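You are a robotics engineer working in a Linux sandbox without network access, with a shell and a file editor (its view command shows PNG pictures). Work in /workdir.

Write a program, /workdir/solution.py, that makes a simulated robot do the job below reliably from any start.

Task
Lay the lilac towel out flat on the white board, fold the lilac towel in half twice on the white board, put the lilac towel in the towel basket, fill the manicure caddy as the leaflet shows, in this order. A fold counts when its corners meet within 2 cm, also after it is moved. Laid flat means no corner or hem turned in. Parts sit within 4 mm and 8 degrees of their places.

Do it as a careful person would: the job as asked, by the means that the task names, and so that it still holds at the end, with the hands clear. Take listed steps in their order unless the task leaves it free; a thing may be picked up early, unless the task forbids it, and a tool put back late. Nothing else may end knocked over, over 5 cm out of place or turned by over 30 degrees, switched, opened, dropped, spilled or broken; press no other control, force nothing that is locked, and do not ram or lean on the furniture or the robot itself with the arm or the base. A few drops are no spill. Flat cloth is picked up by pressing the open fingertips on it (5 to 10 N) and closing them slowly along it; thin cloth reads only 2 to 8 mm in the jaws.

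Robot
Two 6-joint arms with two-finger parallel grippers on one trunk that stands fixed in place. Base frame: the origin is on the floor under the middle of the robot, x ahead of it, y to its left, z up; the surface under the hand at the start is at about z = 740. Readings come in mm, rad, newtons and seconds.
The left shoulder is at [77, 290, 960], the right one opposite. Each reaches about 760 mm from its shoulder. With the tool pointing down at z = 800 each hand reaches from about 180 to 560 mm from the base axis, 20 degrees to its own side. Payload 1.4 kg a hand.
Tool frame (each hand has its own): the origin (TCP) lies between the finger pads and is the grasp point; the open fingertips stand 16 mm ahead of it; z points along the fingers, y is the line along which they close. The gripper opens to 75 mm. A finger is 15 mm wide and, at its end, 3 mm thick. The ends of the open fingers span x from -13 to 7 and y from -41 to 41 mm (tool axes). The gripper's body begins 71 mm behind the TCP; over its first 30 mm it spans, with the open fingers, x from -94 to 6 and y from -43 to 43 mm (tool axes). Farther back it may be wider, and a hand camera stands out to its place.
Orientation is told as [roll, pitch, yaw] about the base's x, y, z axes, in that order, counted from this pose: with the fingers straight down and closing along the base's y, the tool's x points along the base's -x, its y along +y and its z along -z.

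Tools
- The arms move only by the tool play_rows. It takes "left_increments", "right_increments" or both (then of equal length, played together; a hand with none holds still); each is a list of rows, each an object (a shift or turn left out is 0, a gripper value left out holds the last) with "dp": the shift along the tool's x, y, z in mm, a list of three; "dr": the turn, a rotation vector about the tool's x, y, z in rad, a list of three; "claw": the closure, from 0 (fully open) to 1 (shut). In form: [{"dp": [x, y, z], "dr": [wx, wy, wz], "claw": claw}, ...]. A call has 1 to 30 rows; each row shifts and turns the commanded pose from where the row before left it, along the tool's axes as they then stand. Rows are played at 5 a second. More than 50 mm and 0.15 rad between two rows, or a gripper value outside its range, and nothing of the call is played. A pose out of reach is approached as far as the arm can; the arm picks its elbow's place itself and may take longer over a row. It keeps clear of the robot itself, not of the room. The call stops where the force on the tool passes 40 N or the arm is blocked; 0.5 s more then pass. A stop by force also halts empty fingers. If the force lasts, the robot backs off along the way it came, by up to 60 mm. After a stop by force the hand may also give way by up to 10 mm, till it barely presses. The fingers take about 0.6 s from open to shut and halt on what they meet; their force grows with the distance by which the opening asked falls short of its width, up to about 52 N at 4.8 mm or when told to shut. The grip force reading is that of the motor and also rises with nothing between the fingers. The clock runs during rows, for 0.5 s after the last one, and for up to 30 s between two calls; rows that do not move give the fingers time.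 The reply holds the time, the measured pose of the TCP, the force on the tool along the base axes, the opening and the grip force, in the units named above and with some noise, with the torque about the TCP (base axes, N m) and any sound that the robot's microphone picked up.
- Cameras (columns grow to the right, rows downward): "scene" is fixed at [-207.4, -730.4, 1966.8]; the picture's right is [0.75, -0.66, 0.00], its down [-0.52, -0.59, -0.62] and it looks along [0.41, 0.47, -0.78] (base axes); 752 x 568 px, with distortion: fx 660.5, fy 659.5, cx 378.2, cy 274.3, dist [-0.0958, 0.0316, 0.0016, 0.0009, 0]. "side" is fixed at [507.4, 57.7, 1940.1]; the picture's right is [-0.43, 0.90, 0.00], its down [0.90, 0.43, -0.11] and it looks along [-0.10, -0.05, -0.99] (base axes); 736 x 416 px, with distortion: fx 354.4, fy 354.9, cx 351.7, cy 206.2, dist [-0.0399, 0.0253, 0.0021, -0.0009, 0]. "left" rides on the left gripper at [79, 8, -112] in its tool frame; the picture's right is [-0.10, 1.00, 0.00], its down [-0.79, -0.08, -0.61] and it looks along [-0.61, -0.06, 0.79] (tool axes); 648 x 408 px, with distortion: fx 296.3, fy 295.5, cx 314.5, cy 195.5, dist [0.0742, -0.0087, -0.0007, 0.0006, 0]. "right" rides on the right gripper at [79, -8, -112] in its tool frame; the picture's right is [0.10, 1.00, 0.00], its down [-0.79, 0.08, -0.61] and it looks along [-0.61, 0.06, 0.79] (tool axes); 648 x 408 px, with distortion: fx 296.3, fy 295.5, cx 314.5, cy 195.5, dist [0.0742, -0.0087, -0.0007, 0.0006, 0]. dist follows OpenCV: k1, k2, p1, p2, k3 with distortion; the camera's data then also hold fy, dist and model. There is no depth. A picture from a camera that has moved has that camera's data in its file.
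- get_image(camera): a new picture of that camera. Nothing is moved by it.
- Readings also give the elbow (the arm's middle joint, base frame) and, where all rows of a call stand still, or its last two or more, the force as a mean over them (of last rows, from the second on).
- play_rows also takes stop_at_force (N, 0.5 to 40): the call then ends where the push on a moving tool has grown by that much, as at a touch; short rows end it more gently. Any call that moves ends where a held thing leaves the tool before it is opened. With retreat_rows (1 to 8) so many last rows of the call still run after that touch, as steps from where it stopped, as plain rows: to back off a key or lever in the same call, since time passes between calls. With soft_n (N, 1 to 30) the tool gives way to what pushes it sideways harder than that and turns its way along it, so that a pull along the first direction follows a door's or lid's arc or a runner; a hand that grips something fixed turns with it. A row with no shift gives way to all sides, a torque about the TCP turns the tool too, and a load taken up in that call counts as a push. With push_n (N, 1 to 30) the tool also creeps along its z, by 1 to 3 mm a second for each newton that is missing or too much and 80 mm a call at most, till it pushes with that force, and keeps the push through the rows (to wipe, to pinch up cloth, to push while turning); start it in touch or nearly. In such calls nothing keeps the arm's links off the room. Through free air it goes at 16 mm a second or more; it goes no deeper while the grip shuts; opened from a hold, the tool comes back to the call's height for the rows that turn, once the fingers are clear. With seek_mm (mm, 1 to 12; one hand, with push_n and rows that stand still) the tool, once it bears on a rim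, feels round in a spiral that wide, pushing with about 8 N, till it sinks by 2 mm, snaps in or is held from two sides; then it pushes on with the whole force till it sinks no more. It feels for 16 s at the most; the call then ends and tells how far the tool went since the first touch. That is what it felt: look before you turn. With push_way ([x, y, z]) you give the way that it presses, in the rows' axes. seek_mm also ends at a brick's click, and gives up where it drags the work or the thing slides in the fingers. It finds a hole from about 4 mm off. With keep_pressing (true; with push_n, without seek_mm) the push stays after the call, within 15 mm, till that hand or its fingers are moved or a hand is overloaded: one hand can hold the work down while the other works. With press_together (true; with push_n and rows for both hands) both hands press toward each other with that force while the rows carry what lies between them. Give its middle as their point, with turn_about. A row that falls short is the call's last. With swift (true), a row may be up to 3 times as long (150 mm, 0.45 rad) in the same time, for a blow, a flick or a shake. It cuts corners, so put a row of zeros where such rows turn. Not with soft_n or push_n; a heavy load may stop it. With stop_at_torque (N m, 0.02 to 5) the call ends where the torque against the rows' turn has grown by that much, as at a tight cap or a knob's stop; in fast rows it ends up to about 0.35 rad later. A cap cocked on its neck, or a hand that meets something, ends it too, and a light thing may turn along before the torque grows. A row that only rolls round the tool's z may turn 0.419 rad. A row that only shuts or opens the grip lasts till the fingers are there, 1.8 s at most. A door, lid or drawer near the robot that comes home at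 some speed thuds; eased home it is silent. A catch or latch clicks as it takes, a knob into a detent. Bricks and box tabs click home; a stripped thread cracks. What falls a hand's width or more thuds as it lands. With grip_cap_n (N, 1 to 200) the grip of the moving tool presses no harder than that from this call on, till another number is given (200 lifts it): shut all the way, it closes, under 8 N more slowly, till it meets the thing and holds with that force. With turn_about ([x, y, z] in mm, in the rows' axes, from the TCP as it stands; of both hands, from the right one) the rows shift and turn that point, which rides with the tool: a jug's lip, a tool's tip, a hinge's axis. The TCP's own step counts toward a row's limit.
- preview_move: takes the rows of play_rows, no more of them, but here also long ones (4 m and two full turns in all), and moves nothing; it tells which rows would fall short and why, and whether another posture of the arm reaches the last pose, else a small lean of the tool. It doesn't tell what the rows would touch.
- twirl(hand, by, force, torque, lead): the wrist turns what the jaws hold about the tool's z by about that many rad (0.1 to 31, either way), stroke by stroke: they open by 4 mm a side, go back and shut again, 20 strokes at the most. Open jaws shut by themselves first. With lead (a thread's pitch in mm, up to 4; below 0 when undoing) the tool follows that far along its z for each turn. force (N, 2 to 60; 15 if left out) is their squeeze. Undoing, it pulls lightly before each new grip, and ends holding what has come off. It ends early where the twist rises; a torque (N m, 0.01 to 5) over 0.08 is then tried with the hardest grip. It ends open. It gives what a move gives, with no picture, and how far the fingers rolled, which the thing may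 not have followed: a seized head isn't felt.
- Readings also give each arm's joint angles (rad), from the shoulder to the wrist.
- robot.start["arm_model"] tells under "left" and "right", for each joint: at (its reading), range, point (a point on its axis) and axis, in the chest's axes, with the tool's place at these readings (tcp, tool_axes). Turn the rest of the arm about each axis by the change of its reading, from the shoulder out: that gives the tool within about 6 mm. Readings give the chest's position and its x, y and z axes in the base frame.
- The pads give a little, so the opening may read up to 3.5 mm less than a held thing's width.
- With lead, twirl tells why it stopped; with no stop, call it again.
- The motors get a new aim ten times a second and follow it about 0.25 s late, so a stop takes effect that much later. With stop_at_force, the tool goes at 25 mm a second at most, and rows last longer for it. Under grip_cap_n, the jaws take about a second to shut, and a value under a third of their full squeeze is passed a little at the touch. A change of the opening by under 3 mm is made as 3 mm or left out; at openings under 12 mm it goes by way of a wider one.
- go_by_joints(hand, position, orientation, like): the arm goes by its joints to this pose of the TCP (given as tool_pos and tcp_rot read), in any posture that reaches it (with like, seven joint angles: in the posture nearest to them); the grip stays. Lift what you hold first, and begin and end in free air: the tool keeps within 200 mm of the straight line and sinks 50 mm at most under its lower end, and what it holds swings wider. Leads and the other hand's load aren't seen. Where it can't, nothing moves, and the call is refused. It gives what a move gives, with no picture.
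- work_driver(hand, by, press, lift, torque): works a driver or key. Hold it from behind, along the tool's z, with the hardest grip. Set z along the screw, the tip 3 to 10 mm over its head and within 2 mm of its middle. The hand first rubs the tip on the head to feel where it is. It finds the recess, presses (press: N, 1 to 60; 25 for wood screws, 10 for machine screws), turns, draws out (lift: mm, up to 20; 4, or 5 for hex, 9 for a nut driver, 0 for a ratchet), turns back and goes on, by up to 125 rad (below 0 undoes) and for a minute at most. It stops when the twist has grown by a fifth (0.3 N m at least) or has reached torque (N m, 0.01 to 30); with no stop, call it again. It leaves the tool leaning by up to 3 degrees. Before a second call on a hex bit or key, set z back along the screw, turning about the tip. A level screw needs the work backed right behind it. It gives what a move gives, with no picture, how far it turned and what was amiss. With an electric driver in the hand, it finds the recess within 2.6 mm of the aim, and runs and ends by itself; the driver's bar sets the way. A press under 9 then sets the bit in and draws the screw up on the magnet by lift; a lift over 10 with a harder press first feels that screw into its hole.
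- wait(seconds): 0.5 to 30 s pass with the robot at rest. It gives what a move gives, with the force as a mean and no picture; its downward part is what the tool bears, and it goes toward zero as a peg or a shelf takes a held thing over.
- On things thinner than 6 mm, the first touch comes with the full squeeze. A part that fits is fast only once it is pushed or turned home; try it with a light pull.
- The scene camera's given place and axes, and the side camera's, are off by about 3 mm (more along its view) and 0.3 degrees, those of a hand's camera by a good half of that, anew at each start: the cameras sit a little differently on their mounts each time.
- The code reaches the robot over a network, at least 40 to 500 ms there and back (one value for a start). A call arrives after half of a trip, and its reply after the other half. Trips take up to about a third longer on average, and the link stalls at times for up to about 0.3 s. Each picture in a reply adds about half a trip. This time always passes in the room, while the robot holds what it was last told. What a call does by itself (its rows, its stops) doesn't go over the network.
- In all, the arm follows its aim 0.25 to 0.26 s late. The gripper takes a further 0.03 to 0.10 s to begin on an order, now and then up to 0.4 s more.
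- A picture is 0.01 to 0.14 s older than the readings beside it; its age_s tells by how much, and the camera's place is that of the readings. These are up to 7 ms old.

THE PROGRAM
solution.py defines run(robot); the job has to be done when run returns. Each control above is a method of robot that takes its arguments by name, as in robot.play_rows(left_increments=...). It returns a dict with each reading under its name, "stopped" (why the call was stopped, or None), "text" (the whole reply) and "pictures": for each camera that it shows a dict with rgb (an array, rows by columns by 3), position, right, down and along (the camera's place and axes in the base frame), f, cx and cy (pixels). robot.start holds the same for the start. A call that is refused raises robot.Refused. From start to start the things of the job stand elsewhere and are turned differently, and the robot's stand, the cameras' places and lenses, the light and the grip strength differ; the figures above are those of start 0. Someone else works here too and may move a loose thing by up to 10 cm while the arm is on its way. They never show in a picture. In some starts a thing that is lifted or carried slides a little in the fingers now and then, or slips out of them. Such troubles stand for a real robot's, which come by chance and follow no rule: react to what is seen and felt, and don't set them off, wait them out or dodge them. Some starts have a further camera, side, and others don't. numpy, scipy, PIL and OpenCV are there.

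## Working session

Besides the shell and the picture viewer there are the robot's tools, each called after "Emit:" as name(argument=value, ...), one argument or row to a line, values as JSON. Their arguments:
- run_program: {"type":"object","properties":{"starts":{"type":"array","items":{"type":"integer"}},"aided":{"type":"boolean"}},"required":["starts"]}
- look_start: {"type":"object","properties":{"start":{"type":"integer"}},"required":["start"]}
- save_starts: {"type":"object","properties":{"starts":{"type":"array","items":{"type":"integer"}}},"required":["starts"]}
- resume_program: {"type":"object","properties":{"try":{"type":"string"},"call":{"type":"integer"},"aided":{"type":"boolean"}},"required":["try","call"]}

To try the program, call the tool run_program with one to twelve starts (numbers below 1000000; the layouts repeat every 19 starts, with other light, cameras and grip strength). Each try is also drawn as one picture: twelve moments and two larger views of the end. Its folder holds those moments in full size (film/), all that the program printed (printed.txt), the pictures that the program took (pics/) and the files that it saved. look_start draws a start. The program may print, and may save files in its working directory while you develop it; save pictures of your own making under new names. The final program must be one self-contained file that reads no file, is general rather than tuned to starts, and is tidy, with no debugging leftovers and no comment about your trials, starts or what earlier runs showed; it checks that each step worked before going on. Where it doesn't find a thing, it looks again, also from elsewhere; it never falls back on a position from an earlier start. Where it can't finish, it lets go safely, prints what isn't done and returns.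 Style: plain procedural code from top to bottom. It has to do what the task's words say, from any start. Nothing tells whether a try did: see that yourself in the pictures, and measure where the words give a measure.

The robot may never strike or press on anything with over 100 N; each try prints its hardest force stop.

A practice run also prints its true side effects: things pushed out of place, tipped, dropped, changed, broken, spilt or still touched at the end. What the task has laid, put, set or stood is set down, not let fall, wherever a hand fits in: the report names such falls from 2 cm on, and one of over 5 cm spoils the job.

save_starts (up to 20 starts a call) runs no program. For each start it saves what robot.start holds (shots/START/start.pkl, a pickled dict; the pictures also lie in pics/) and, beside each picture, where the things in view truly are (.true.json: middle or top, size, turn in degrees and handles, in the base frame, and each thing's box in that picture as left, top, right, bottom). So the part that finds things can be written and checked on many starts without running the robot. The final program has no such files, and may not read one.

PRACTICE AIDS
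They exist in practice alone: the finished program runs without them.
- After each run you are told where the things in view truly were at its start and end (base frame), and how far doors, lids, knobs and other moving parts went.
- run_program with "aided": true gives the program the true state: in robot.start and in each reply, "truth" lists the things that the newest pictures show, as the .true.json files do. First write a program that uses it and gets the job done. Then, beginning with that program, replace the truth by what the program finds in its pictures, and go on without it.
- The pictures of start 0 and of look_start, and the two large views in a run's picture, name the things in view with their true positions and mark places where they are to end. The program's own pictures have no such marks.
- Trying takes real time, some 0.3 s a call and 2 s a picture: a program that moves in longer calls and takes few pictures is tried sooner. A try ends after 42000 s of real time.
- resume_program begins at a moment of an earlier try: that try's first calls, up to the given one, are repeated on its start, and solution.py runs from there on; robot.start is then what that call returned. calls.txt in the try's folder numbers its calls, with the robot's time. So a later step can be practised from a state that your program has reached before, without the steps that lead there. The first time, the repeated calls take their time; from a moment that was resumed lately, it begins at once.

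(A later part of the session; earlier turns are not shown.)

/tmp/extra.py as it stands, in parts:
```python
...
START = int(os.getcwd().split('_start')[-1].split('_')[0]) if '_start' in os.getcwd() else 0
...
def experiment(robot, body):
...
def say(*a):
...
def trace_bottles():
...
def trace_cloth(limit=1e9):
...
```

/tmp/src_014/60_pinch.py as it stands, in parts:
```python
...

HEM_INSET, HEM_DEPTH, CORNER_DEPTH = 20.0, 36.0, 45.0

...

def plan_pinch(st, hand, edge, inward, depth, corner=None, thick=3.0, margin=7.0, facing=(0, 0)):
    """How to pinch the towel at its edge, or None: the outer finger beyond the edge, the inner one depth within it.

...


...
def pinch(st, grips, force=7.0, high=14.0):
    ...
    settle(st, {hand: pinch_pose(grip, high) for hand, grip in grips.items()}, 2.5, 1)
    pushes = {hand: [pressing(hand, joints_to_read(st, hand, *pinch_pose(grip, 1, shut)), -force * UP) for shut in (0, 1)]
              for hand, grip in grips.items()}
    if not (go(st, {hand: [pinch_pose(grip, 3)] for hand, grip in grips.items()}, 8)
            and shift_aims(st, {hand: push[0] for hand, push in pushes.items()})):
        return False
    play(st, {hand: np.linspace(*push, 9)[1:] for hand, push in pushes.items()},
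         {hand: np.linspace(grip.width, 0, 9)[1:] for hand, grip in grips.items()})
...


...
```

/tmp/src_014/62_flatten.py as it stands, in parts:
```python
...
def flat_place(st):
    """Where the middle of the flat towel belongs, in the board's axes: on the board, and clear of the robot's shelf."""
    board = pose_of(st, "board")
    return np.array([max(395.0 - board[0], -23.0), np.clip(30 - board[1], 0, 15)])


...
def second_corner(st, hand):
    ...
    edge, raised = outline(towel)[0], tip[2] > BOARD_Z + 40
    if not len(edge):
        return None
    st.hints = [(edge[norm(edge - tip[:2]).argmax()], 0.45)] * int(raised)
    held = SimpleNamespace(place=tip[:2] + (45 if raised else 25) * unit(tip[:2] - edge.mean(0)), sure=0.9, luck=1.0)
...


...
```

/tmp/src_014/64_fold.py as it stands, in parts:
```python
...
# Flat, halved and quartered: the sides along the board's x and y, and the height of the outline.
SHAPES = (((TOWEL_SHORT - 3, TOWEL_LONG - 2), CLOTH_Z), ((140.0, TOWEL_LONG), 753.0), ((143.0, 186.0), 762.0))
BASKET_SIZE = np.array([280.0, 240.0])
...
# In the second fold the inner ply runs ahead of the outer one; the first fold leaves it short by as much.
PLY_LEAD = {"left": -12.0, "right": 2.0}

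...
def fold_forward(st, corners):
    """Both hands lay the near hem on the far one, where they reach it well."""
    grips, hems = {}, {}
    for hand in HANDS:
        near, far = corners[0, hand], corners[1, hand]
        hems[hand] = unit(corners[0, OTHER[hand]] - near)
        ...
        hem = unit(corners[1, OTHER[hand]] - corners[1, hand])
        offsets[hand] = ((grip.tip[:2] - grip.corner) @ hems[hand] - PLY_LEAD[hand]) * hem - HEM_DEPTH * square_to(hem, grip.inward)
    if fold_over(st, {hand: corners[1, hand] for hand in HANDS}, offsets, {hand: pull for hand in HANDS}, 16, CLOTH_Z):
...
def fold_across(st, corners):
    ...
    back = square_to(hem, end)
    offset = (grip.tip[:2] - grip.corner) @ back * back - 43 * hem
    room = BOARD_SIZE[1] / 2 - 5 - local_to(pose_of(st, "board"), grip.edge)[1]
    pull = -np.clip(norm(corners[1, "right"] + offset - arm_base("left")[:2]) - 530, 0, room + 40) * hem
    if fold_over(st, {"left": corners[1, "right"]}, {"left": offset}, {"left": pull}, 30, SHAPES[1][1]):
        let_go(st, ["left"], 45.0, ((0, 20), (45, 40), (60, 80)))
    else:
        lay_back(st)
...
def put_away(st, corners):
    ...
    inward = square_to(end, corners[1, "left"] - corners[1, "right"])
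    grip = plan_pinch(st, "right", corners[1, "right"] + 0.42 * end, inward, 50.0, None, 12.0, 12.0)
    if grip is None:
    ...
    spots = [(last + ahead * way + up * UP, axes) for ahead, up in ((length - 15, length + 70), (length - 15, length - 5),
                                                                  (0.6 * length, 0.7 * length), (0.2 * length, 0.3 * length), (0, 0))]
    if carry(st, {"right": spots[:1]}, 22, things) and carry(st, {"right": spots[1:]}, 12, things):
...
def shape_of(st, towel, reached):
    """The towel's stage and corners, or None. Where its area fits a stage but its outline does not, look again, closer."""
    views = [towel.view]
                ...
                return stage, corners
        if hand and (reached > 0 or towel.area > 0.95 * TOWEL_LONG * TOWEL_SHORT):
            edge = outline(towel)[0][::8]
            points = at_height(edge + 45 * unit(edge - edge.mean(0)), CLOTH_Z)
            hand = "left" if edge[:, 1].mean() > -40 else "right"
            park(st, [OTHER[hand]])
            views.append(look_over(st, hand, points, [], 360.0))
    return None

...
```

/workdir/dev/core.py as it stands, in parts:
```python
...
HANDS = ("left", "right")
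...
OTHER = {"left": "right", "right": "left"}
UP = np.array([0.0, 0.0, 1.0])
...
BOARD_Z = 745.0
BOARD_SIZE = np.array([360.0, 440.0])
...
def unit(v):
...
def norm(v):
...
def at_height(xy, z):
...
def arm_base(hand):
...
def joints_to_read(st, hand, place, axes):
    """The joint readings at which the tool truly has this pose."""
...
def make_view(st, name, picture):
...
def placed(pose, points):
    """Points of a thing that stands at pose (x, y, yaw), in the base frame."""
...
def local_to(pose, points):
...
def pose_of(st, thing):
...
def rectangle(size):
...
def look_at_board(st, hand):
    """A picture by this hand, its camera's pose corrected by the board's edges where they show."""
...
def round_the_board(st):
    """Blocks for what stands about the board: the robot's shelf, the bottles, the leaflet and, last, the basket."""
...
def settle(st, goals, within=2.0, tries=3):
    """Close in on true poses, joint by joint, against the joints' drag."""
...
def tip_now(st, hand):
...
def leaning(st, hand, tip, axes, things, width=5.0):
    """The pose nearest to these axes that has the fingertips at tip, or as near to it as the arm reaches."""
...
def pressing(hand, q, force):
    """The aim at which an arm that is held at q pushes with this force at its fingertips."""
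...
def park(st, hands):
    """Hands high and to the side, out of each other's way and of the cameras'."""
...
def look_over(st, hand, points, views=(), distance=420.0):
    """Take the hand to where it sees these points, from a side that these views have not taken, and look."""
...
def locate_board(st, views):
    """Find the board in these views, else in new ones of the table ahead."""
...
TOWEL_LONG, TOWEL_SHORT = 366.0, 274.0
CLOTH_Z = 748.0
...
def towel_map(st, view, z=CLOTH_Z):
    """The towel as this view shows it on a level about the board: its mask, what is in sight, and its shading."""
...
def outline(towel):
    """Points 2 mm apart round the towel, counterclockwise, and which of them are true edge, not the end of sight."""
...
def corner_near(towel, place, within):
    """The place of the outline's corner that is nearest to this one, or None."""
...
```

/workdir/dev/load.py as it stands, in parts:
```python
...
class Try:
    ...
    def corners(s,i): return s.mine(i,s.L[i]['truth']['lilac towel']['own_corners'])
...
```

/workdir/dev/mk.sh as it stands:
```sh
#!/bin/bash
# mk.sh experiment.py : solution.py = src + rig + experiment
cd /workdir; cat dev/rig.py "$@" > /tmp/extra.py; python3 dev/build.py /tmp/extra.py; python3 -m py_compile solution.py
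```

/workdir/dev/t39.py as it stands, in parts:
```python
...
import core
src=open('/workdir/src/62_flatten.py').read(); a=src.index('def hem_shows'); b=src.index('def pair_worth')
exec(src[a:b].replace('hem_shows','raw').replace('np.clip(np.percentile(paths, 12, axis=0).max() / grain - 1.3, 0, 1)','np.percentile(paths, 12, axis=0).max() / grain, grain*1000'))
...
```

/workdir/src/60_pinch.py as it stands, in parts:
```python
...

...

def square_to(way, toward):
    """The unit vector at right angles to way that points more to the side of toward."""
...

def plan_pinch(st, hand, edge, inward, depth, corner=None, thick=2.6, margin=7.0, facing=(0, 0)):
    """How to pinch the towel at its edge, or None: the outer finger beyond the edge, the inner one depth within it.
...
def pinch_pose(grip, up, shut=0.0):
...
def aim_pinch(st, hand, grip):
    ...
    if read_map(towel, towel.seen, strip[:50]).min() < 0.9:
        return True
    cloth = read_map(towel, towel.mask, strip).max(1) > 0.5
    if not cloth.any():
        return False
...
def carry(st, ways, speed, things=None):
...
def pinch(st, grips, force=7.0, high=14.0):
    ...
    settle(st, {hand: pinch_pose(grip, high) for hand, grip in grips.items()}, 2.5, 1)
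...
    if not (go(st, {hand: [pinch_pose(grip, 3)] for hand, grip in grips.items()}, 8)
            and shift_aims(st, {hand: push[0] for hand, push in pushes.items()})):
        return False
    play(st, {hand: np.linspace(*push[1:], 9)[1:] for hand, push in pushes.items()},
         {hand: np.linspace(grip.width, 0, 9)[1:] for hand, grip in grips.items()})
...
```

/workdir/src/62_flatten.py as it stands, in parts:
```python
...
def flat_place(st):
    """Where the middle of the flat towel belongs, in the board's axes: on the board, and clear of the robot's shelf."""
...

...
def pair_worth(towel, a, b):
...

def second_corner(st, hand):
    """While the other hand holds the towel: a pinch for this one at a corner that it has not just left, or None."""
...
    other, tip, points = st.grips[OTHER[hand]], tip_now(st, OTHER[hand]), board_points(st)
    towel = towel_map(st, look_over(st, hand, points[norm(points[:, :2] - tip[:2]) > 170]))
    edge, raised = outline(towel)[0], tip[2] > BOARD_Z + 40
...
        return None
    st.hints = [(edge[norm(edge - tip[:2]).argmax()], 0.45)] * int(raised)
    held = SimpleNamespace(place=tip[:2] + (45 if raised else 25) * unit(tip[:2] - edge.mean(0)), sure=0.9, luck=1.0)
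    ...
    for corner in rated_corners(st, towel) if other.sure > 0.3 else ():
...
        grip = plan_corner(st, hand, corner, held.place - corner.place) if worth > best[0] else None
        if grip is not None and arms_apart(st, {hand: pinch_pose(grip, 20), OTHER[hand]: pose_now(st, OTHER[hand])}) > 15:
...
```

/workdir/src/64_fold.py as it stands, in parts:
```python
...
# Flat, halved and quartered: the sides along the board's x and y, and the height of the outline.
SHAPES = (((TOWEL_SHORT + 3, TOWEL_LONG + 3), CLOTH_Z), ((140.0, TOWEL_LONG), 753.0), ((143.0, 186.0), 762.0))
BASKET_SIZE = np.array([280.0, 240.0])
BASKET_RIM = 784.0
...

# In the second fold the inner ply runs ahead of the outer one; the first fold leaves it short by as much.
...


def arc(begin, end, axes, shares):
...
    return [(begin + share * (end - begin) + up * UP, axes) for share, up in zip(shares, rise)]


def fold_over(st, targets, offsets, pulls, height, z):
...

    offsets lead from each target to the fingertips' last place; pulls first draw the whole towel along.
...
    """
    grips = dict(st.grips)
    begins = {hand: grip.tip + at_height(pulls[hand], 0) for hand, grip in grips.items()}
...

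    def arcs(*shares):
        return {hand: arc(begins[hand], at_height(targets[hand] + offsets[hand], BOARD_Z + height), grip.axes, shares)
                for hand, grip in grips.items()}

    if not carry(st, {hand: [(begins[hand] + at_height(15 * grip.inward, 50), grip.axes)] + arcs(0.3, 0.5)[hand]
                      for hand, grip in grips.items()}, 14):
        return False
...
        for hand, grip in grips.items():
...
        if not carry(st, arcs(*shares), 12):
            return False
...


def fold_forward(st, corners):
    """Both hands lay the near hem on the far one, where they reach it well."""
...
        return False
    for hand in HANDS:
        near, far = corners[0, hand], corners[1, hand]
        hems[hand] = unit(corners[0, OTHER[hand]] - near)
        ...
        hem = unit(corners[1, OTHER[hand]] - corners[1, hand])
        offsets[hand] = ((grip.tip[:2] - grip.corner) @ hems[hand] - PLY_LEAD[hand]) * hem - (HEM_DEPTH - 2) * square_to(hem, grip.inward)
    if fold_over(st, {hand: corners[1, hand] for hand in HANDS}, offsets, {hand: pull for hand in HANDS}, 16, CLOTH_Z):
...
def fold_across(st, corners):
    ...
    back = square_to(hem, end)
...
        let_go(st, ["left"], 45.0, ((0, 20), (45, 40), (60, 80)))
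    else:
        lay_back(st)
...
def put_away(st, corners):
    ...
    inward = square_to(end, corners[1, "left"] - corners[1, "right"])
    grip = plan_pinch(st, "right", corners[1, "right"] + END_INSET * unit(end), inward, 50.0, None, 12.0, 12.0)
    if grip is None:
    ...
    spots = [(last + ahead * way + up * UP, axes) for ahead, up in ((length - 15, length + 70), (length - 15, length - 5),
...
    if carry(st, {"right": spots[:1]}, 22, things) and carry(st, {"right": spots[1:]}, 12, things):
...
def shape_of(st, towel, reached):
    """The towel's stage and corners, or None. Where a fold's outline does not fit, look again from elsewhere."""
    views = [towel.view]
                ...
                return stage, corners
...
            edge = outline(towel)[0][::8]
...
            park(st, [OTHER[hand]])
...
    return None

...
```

View /workdir/v/m1.png

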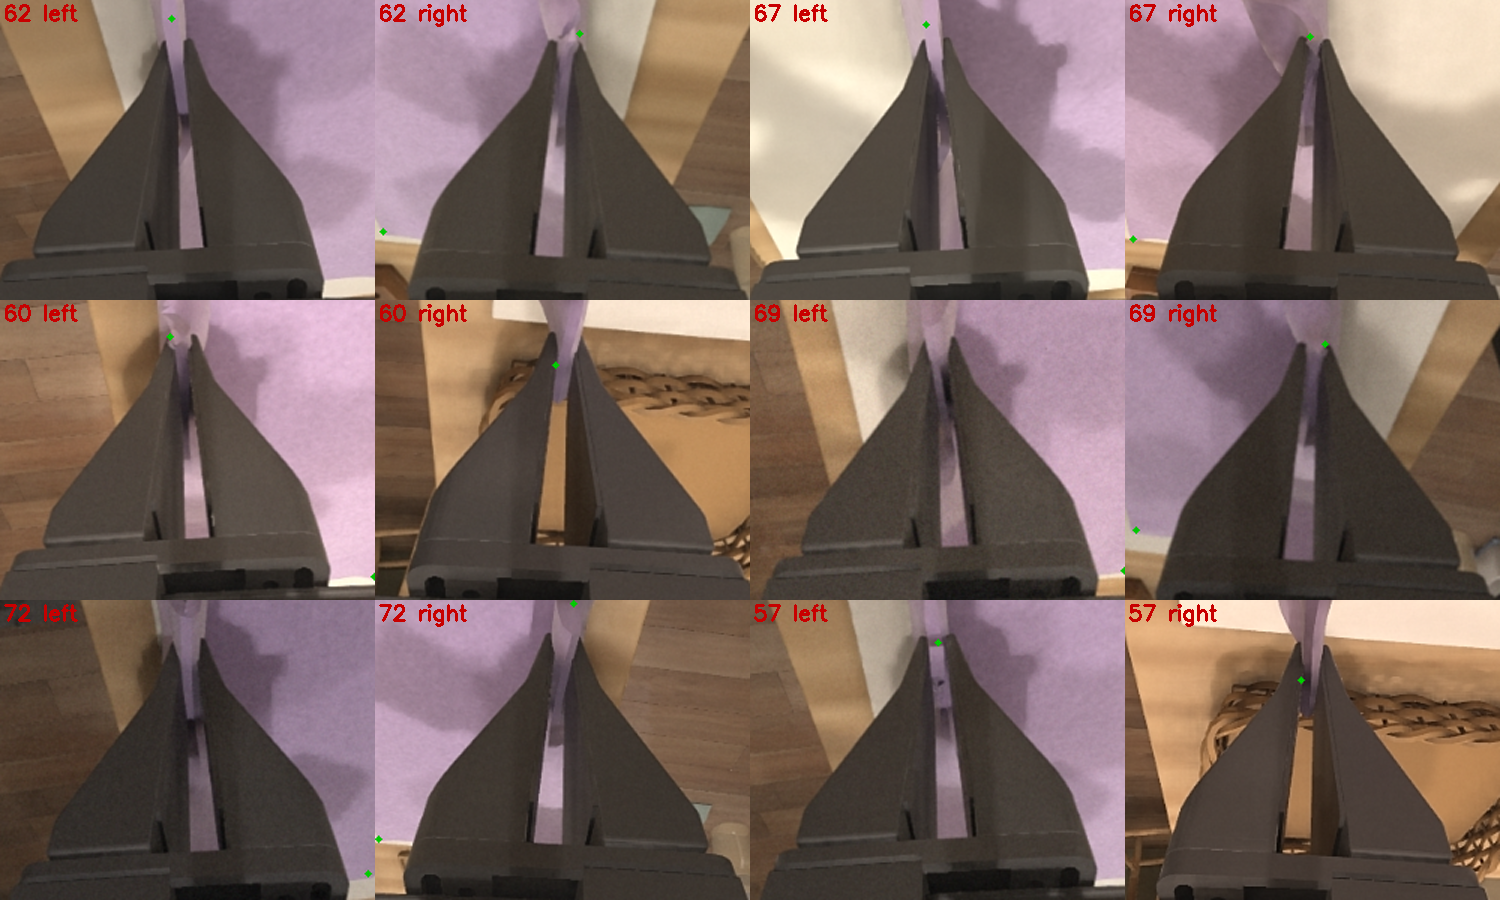

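```bash
cd /workdir; cat > /tmp/p1.py <<'E'
import re
def sub(f, a, b):
    s = open(f).read(); assert s.count(a) == 1, (f, a, s.count(a)); open(f, 'w').write(s.replace(a, b))
P, F, L = 'src/60_pinch.py', 'src/64_fold.py', 'src/62_flatten.py'
sub(P, "HEM_INSET, HEM_DEPTH, CORNER_DEPTH = 20.0, 36.0, 45.0", "HEM_INSET, HEM_DEPTH, CORNER_DEPTH = 20.0, 39.0, 45.0")
sub(P, "corner=None, thick=3.0, margin=7.0", "corner=None, thick=2.6, margin=7.0")
sub(P, """    pushes = {hand: [pressing(hand, joints_to_read(st, hand, *pinch_pose(grip, 1, shut)), -force * UP) for shut in (0, 1)]
              for hand, grip in grips.items()}
""", """    pushes = {hand: [pressing(hand, joints_to_read(st, hand, *pinch_pose(grip, 1, shut)), at_height(rub * grip.inward, -force))
                     for shut, rub in ((0, 0.0), (0, 1.5), (1, 2.4))] for hand, grip in grips.items()}
""")
sub(P, "np.linspace(*push, 9)[1:] for hand, push in pushes.items()},", "np.linspace(*push[1:], 9)[1:] for hand, push in pushes.items()},")

sub(F, "SHAPES = (((TOWEL_SHORT - 3, TOWEL_LONG - 2), CLOTH_Z)", "SHAPES = (((TOWEL_SHORT + 3, TOWEL_LONG + 3), CLOTH_Z)")
sub(F, 'PLY_LEAD = {"left": -12.0, "right": 2.0}', 'PLY_LEAD = {"left": -10.0, "right": 3.0}')
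s = open(F).read()
a, b = s.index("def arc("), s.index("def fold_forward(")
s = s[:a] + '''def arc(begin, end, axes, shares):
    """Spots on the arch over which a hem is carried from begin to just above end."""
    rise = 0.4 * norm((end - begin)[:2]) * np.interp(shares, (0, 0.25, 0.5, 0.8, 1), (0, 0.68, 1, 0.55, 0.1))
    return [(begin + share * (end - begin) + up * UP, axes) for share, up in zip(shares, rise)]


def fold_over(st, targets, offsets, pulls, height, z):
    """Carry the pinched hems over to where they meet the target corners, as the cameras find those.

    offsets lead from each target to the fingertips' last place; pulls first draw the whole towel along.
    A free hand takes the last look, from beyond the corner, where the lowest ply makes the outline.
    """
    grips = dict(st.grips)
    begins = {hand: grip.tip + at_height(pulls[hand], 0) for hand, grip in grips.items()}
    targets = {hand: targets[hand] + pulls[hand] for hand in grips}

    def arcs(*shares):
        return {hand: arc(begins[hand], at_height(targets[hand] + offsets[hand], BOARD_Z + height), grip.axes, shares)
                for hand, grip in grips.items()}

    if not carry(st, {hand: [(begins[hand] + at_height(15 * grip.inward, 50), grip.axes)] + arcs(0.3, 0.5)[hand]
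                      for hand, grip in grips.items()}, 14):
        return False
    for within, shares in ((45, (0.8, 0.95)), (20, (1.0,))):
        for hand, grip in grips.items():
            view, level = look_at_board(st, hand), z
            if OTHER[hand] not in grips and shares[0] == 1:
                about = at_height(targets[hand] + 40 * grip.inward + rectangle((150, 190)), BOARD_Z)
                view, level = look_over(st, OTHER[hand], about, [], 300.0), CLOTH_Z + 2
            found = corner_near(towel_map(st, view, level), targets[hand], within)
            if found is not None and unit(view.place - at_height(found, level))[2] > 0.6:
                targets[hand] = found
        if not carry(st, arcs(*shares), 12):
            return False
    settle(st, {hand: leaning(st, hand, *way[0], round_the_board(st)) for hand, way in arcs(1.0).items()}, 2.0, 2)
    return carry(st, {hand: [(at_height(targets[hand] + offsets[hand], BOARD_Z + height), grip.axes)] for hand, grip in grips.items()}, 8)


''' + s[b:]
open(F, 'w').write(s)
sub(F, """    grips, hems = {}, {}
    for hand in HANDS:
        near, far""", """    board, grips, hems = pose_of(st, "board"), {}, {}
    if local_to(board, np.array(list(corners.values())))[:, 1].max() > 197:
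        return False
    for hand in HANDS:
        near, far""")
sub(F, """        return True
    board = pose_of(st, "board")
    far_hem""", """        return True
    far_hem""")
sub(F, "- HEM_DEPTH * square_to(hem, grip.inward)", "- (HEM_DEPTH - 2) * square_to(hem, grip.inward)")
sub(F, """    offset = (grip.tip[:2] - grip.corner) @ back * back - 43 * hem
    room = BOARD_SIZE[1] / 2 - 5 - local_to(pose_of(st, "board"), grip.edge)[1]
    pull = -np.clip(norm(corners[1, "right"] + offset - arm_base("left")[:2]) - 530, 0, room + 40) * hem
    if fold_over(st, {"left": corners[1, "right"]}, {"left": offset}, {"left": pull}, 30, SHAPES[1][1]):
        let_go(st, ["left"], 45.0, ((0, 20), (45, 40), (60, 80)))
""", """    offset = ((grip.tip[:2] - grip.corner) @ back - 3) * back - 53 * hem
    left, right = local_to(pose_of(st, "board"), np.array([grip.edge, corners[1, "right"]]))[:, 1]
    out_of_reach = norm(corners[1, "right"] + offset - arm_base("left")[:2]) - 530
    pull = -np.clip(max(out_of_reach, -170 - right), 0, BOARD_SIZE[1] / 2 + 35 - left) * hem
    if fold_over(st, {"left": corners[1, "right"]}, {"left": offset}, {"left": pull}, 30, SHAPES[1][1] + 3):
        let_go(st, ["left"], 45.0, ((0, 20), (45, 40), (60, 80)))
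""")
sub(F, """corners[1, "right"] + 0.42 * end, inward""", """corners[1, "right"] + END_INSET * unit(end), inward""")
sub(F, "BASKET_RIM = 784.0\n", "BASKET_RIM = 784.0\nEND_INSET = 37.0\n")
sub(F, "(0.6 * length, 0.7 * length), (0.2 * length, 0.3 * length), (0, 0))]", "(0.6 * length, 0.7 * length), (0.16 * length, 0.32 * length), (3, 18), (0, 0))]")
sub(F, """        if hand and (reached > 0 or towel.area > 0.95 * TOWEL_LONG * TOWEL_SHORT):
            edge = outline(towel)[0][::8]
            points = at_height(edge + 45 * unit(edge - edge.mean(0)), CLOTH_Z)
            hand = "left" if edge[:, 1].mean() > -40 else "right"
            park(st, [OTHER[hand]])
            views.append(look_over(st, hand, points, [], 360.0))
""", """        if hand and reached > 0:
            edge = outline(towel)[0][::8]
            points = at_height(np.r_[edge + 45 * unit(edge - edge.mean(0)), (edge + edge.mean(0)) / 2], CLOTH_Z)
            hand = "left" if edge[:, 1].mean() > 40 else "right"
            park(st, [OTHER[hand]])
            views.append(look_over(st, hand, points, views, 400.0))
""")
sub(F, "Where its area fits a stage but its outline does not, look again, closer.", "Where a fold's outline does not fit, look again from elsewhere.")

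sub(L, """    board = pose_of(st, "board")
    return np.array([max(395.0 - board[0], -23.0), np.clip(30 - board[1], 0, 15)])""", """    return np.array([max(395.0 - pose_of(st, "board")[0], -23.0), 0.0])""")
sub(L, "def second_corner(st, hand):\n    \"\"\"While the other hand holds the towel: a pinch for this one at another corner, or None.\"\"\"\n",
       "def second_corner(st, hand):\n    \"\"\"While the other hand holds the towel: a pinch for this one at a corner that it has not just left, or None.\"\"\"\n    left_at = tip_now(st, hand)[:2]\n")
sub(L, """    if not len(edge):
        return None
    st.hints""", """    if not len(edge) or (towel.area > 0.7 * TOWEL_LONG * TOWEL_SHORT and not raised):
        return None
    st.hints""")
sub(L, "        worth = pair_worth(towel, held, corner)\n", "        worth = pair_worth(towel, held, corner) * (raised or norm(corner.place - left_at) > 60)\n")
E
python3 /tmp/p1.py && grep -n "def rectangle" -A6 src/*.py; grep -n "def at_height" -A5 src/*.py; cat dev/fake.py | head -80
```

```text
src/30_cam.py:238:def rectangle(size):
src/30_cam.py-239-    return np.array([[1, 1], [-1, 1], [-1, -1], [1, -1]]) * np.asarray(size) / 2
src/30_cam.py-240-
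src/30_cam.py-241-
src/30_cam.py-242-def board_edges(view, pose, reach):
src/30_cam.py-243-    corners = at_height(rectangle(BOARD_SIZE), BOARD_Z)
src/30_cam.py-244-    points = np.concatenate([np.linspace(a, b, 70)[1:-1] for a, b in zip(corners, np.roll(corners, -1, 0))])
src/20_kin.py:33:def at_height(xy, z):
src/20_kin.py-34-    xy = np.asarray(xy, float)[..., :2]
src/20_kin.py-35-    return np.concatenate([xy, np.broadcast_to(np.asarray(z, float), xy.shape[:-1])[..., None]], -1)
src/20_kin.py-36-
src/20_kin.py-37-
src/20_kin.py-38-def turn(axis, angle):
# kinematic stand-in robot to catch coding errors: python3 dev/fake.py START
import sys,pickle,os,json,importlib.util,numpy as np
sys.path.insert(0,'/workdir/dev')
k=int(sys.argv[1]); os.makedirs(f'/tmp/fake_start{k}',exist_ok=True); os.chdir(f'/tmp/fake_start{k}')
spec=importlib.util.spec_from_file_location('sol','/workdir/solution.py'); S=importlib.util.module_from_spec(spec); spec.loader.exec_module(S)
class Fake:
    class Refused(Exception): pass
    def __init__(s):
        s.start=pickle.load(open(f'/workdir/shots/{k}/start.pkl','rb')); T={}
        for c in ('side','scene','left','right'):
            for t in json.load(open(f'/workdir/shots/{k}/pics/000_{c}.true.json'))['things']:
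                if 'centre' in t: T[t['name']]=t
        if os.environ.get('FLAT'):
            b=T['white board']['centre']; T['lilac towel'].update(lies_open=1.0,centre=[b[0],b[1],748],own_corners=[[b[0]+x,b[1]+y,748] for x,y in ((-140,180),(-140,-180),(140,-180),(140,180))])
        s.T=T; s.held=None; s.B=S.leaflet_order(); s.start['truth']=list(T.values()); s.r={a:b for a,b in s.start.items() if a!='pictures'}; s.r['stopped']=None; s.r['text']=''
        s.start['pictures']={n:dict(p) for n,p in s.start['pictures'].items()}
        s.pose={h:S.read_pose(s.start,h) for h in S.HANDS}; s.seat={}
        for h in S.HANDS:
            v=S.raw_view(h,s.start['pictures'][h]); p,R=s.pose[h]; s.seat[h]=(R.T@(v.place-p),R.T@v.axes)
        for n,p in s.start['pictures'].items(): p['rgb']=s.render(S.raw_view(n,p))
    def play_rows(s,left_increments=None,right_increments=None,**kw):
        s.r=dict(s.r)
        for h,rows in (('left',left_increments),('right',right_increments)):
            if not rows: continue
            assert len(rows)<=30
            p,R=s.pose[h]
            for row in rows:
                assert S.norm(row.get('dp',[0,0,0]))<=50 and S.norm(row.get('dr',[0,0,0]))<=0.15,row
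                p=p+R@row.get('dp',[0,0,0]); R=R@S.rot_of(row.get('dr',[0,0,0]))
                if 'claw' in row: s.r[h+'_grip_width']=s.jaws(h,p,R,75*(1-row['claw']))
                if s.held and h=='left':
                    b,off,w=s.held; f=p+R@off; s.T[S.NAMES[b.name]]['centre']=(np.r_[f[:2],max(f[2],743)]+[0,0,b.height/2]).tolist(); s.axis=R@s.ax
            s.pose[h]=(p,R); s.r[h+'_tool_pos']=p.tolist(); s.r[h+'_tcp_rot']=S.Rotation.from_matrix(R@S.tool_axes(0,0).T).as_euler('xyz').tolist(); n=len(rows)
        s.r['t']+=n*0.2+0.7; s.r['truth']=list(s.T.values())
        return s.r
    def foot(s,b): t=s.T[S.NAMES[b.name]]; return np.array(t['centre'])-[0,0,b.height/2]
    def jaws(s,h,p,R,w):
        if h!='left': return max(2,w)
        if s.held:
            if w<=s.held[2]: return s.held[2]
            t=s.T[S.NAMES[s.held[0].name]]; t['centre'][2]=(748 if t['centre'][1]>s.T['white board']['centre'][1]+230 else 745)+s.held[0].height/2; s.held=None
        for b in s.B:
            f=s.foot(b); th=2*(b.cap if p[2]-f[2]>b.neck else b.radius)
            if S.norm((p-f)[:2])<8 and p[2]-f[2]<b.height and w<th: s.held=(b,(f-p)@R,th); s.ax=S.UP@R; return th
        return max(2,w)
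    def render(s,v):
        W=np.array([220.,205,185]); col=lambda n: tuple(map(float,W*np.exp(S.TINTS[n][2]-(S.TINTS[n][0]+S.TINTS[n][1])/3+np.array([S.TINTS[n][0],0,S.TINTS[n][1]]))))
        im=np.zeros(v.rgb.shape,np.uint8); im[:]=(190,140,85)
        def poly(P,c,dense=True):
            P=np.asarray(P,float)
            if dense: P=np.concatenate([np.linspace(a,b,40) for a,b in zip(P,np.roll(P,-1,0))])
            L=(P-v.place)@v.axes; P=P[(L[:,2]>15)&(S.norm(L[:,:2])<1.48*L[:,2])]
            if len(P)>2: q=np.int32(S.project(v,P)*16); S.cv2.fillPoly(im,[q if dense else S.cv2.convexHull(q)],c,S.cv2.LINE_8,4)
        pose=lambda t,d=0: [*t['centre'][:2],np.radians(t['yaw']+d)]
        poly(S.placed(pose(s.T['white board'],90),S.at_height(S.rectangle(S.BOARD_SIZE),745)),tuple(W))
        k=s.T['towel basket']; kp=[*k['centre'][:2],np.radians((k['yaw']+45)%90-45)]
        poly(S.placed(kp,S.at_height(S.rectangle((280,240)),784)),(70,45,30)); poly(S.placed(kp,S.at_height(S.rectangle((248,208)),745)),(170,135,90))
        im=np.where((im==(70,45,30)).all(-1,keepdims=True),im*np.random.default_rng(0).uniform(0.2,1.8,im.shape[:2]+(1,)),im).astype(np.uint8)
        poly(s.T['lilac towel'].get('shape',s.T['lilac towel']['own_corners']),(170,125,175))
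        c=pose(s.T['manicure caddy']); poly(S.placed(c,S.at_height(S.rectangle(S.CADDY_SIZE),766)),col('wood'))
        for b in s.B: poly(S.placed(c,S.at_height(b.socket,766)+S.ring(32)*(b.radius+1.2)),col(b.tint),False)
        for b in sorted(s.B,key=lambda b:-S.norm((s.foot(b)-v.place)[:2])):
            f=s.foot(b); ax=s.axis if s.held and s.held[0] is b else S.UP
            for (r,lo,hi),t in zip(b.tiers,(b.tint,b.cap_tint)):
                if f[2]>746 and not s.held or (s.held and s.held[0] is not b and f[2]>746): lo=max(lo,18)
                poly(np.concatenate([f+S.ring(32)*r+z*ax for z in (lo,hi)]),tuple(0.85*x for x in col(t)) if lo<30 else col(t),False)
        return im
    def preview_move(s,**k): return dict(text='')
    def go_by_joints(s,**k): return s.r
    def wait(s,seconds): return s.r
    def get_image(s,camera):
        P=dict(s.start['pictures'][camera])
        if camera in S.HANDS:
            p,R=s.pose[camera]; A=R@s.seat[camera][1]; P.update(position=p+R@s.seat[camera][0],right=A[:,0],down=A[:,1],along=A[:,2],rgb=P['rgb'])
        P['rgb']=s.render(S.raw_view(camera,P))
        return dict(pictures={camera:P},stopped=None,text='',truth=list(s.T.values()))
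_lg=S.let_go; STAGE=[0]
def lg(st,*a,**k):
    _lg(st,*a,**k)
    if os.environ.get('FLAT'):
```

```bash
cd /workdir; python3 - <<'E'
s=open('src/64_fold.py').read()
a="""                view, level = look_over(st, OTHER[hand], about, [], 300.0), CLOTH_Z + 2
"""
assert a in s
s=s.replace(a,a+"                park(st, [OTHER[hand]])\n")
open('src/64_fold.py','w').write(s)
E
cat > dev/e8.py <<'E'
trace_bottles(); trace_cloth(440)
MOVES=[0]; TRIALS=2
_put,_find,_in=put_away,find_basket,in_basket
def put_away(st,corners):
    global END_INSET,find_basket
    END_INSET=(22.0,37.0)[(START+MOVES[0])%2]; MOVES[0]+=1
    say('  move',MOVES[0],'inset',END_INSET)
    if MOVES[0]<=TRIALS and st.reply['t']<340:
        b=pose_of(st,'board'); m=local_to(b,np.mean(list(corners.values()),0)); m[1]=max(m[1],-60)
        find_basket=lambda st:(np.array([*placed(b,[*m,0])[:2],b[2]+np.pi/2]),None)
    else: MOVES[0]+=10
    try: return _put(st,corners)
    finally: find_basket=_find
def in_basket(st): return MOVES[0]>10 and _in(st)
def body(st):
    locate_board(st,[make_view(st,n,p) for n,p in st.robot.start['pictures'].items()])
    try: tend_towel(st)
    except (Late, GiveUp) as e: say('cloth stopped', repr(e)); return
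def run(robot): experiment(robot,body)
E
sed -n 80,120p dev/fake.py; sh dev/mk.sh dev/e8.py; rm -rf /tmp/fake_start*; for k in 3 6; do RUN=15 FLAT=1 timeout 500 python3 dev/fake.py $k >/dev/null; cut -c1-170 /tmp/fake_start$k/res.txt | head -30; done
```

```text
    if os.environ.get('FLAT'):
        F=st.robot.robot; t=F.T['lilac towel']; STAGE[0]+=1; b=F.T['white board']['centre']; x1=b[0]+max(500-b[0],-24)
        if STAGE[0]==1: t['own_corners']=[[x1-x,b[1]+y,753] for x,y in ((140,183),(140,-183),(0,-183),(0,183))]
        if STAGE[0]==2: t['own_corners']=[[x1-x,b[1]+y,762] for x,y in ((143,3),(143,-183),(0,-183),(0,3))]
        if STAGE[0]==3: k=F.T['towel basket']['centre']; t['own_corners']=[[k[0]+x,k[1]+y,762] for x,y in S.rectangle((186,143))]
S.let_go=lg
_ss=S.start_state
def ss(r):
    st=_ss(r)
    if os.environ.get('NOBOARD') and hasattr(r,'known'):
        b=r.known['white board']; S.set_pose(st,'board',[*b['centre'][:2],np.radians(b['yaw']+90)],10)
    return st
S.start_state=ss
if os.path.exists('res.txt'): os.remove('res.txt')
S.run(Fake())
locate_board #0-0 t=0+0 [-1.6, -0.0]
  see_towel #0-3 t=0+5 ('open 1.0 area 0.99', ['1.00@1:2', '1.00@2:2', '0.95@3:4', '1.00@0:2'])
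  shape_of #3-3 t=5+0 (0, {}, [[-140, 180, 3], [-140, -180, 3], [140, -180, 3], [140, 180, 3]])
    pinch #3-12 t=5+16 (True, ['l w2.0 c0[27, -46, 31] 1.00 d39', 'r w2.0 c1[-10, -48, 40] 1.00 d39'])
    fold_over #12-22 t=21+14 (True, ['l w2.0 c0[34, -85, 18]', 'r w2.0 c1[-8, -85, 20]'], 'pairs [280, 280, 280, 280] spread 456 (3d 456)')
  fold_forward #3-24 t=5+34 (True, 'pairs [140, 140, 140, 140] spread 391 (3d 391)', [[-164, 183, 8], [-164, -183, 8], [-24, -183, 8], [-24, 183, 8]])
  see_towel #24-27 t=39+9 ('open 1.0 area 0.51', ['1.00@1:4', '1.00@2:3', '0.97@3:4', '1.00@0:4'])
  shape_of #27-27 t=48+0 (1, {'off': 0.9}, [[-164, 183, 8], [-164, -183, 8], [-24, -183, 8], [-24, 183, 8]])
    pinch #27-36 t=48+17 (True, ['l w2.0 c0[71, 56, 4] 1.00 d55'])
    fold_over #36-47 t=66+19 (True, ['l w2.0 c1[78, -125, 42]'], 'pairs [140, 140, 140, 140] spread 391 (3d 391)')
  fold_across #27-49 t=48+41 (True, 'pairs [143, 143, 143, 143] spread 234 (3d 234)', [[-167, 3, 17], [-167, -183, 17], [-24, -183, 17], [-24, 3, 17]])
  see_towel #49-52 t=89+7 ('open 1.0 area 0.27', ['0.97@1:9', '1.00@2:9', '0.97@3:10', '1.00@0:10'])
  shape_of #52-52 t=96+0 (2, {'off': 0.9}, [[-167, 3, 17], [-167, -183, 17], [-24, -183, 17], [-24, 3, 17]])
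  move 1 inset 37.0
    pinch #52-60 t=96+15 (True, ['r w2.0 c2[-55, -51, 18] 1.00 d50'])
  put_away #52-65 t=96+31 (True, 'pairs [143, 143, 143, 143] spread 234 (3d 234)', [[45, -294, 17], [-141, -294, 17], [-141, -438, 17], [45, -438, 17]])
  see_towel #65-73 t=127+16 ('open 1.0 area 0.28', ['1.00@2:3', '1.00@3:3', '1.00@0:5', '1.00@1:5'])
  shape_of #73-75 t=144+2 (None, {'area': 15.5, 'size': 10.7, 'off': 2.0}, [[45, -295, 17], [-141, -295, 17], [-141, -438, 17], [45, -438, 17]])
cloth stopped GiveUp('the towel is out of reach')
locate_board #0-0 t=0+0 [0.2, 1.0]
  see_towel #0-3 t=0+5 ('open 1.0 area 0.99', ['1.00@1:2', '0.99@2:3', '0.99@3:3', '0.99@0:3'])
  shape_of #3-3 t=5+0 (0, {}, [[-137, 182, 3], [-143, -178, 3], [137, -182, 3], [143, 178, 3]])
    pinch #3-12 t=5+15 (True, ['l w2.0 c0[33, -50, 40] 1.00 d39', 'r w2.0 c1[32, 51, 40] 1.00 d39'])
    fold_over #12-22 t=20+12 (True, ['l w2.0 c3[39, 40, 24]', 'r w2.0 c2[25, -39, 22]'], 'pairs [280, 280, 280, 280] spread 456 (3d 456)')
  fold_forward #3-24 t=5+31 (True, 'pairs [140, 140, 140, 140] spread 391 (3d 391)', [[-5, 183, 8], [-11, -183, 8], [129, -185, 8], [135, 181, 8]])
  see_towel #24-27 t=37+7 ('open 1.0 area 0.51', ['0.95@1:5', '0.97@2:5', '0.92@3:6', '0.85@0:5'])
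  shape_of #27-27 t=43+0 (1, {}, [[-5, 183, 8], [-11, -183, 8], [129, -185, 8], [135, 181, 8]])
    pinch #27-36 t=43+17 (True, ['l w2.0 c0[69, 56, 8] 1.00 d55'])
    fold_over #36-47 t=60+18 (True, ['l w2.0 c1[78, -105, 35]'], 'pairs [140, 140, 140, 140] spread 391 (3d 391)')
  fold_across #27-49 t=43+40 (True, 'pairs [143, 143, 143, 143] spread 234 (3d 234)', [[-11, 3, 17], [-14, -183, 17], [129, -185, 17], [132, 1, 17]])
  see_towel #49-52 t=83+6 ('open 1.0 area 0.28', ['0.97@1:12', '1.00@2:13', '0.99@3:15', '1.00@0:14'])
  shape_of #52-52 t=90+0 (2, {}, [[-11, 3, 17], [-14, -183, 17], [129, -185, 17], [132, 1, 17]])
  move 1 inset 22.0
    pinch #52-60 t=90+15 (True, ['r w2.0 c2[-41, -49, 13] 1.00 d50'])
  put_away #52-65 t=90+31 (True, 'pairs [143, 143, 143, 143] spread 234 (3d 234)', [[63, -306, 17], [-123, -302, 17], [-126, -445, 17], [60, -449, 17]])
  see_towel #65-73 t=121+15 ('open 1.0 area 0.28', ['1.00@2:4', '0.99@3:7', '1.00@0:10', '1.00@1:7'])
  shape_of #73-75 t=136+2 (None, {'area': 15.5, 'size': 10.7, 'off': 2.1}, [[63, -306, 17], [-123, -302, 17], [-126, -445, 17], [60, -449, 17]])
cloth stopped GiveUp('the towel is out of reach')
```

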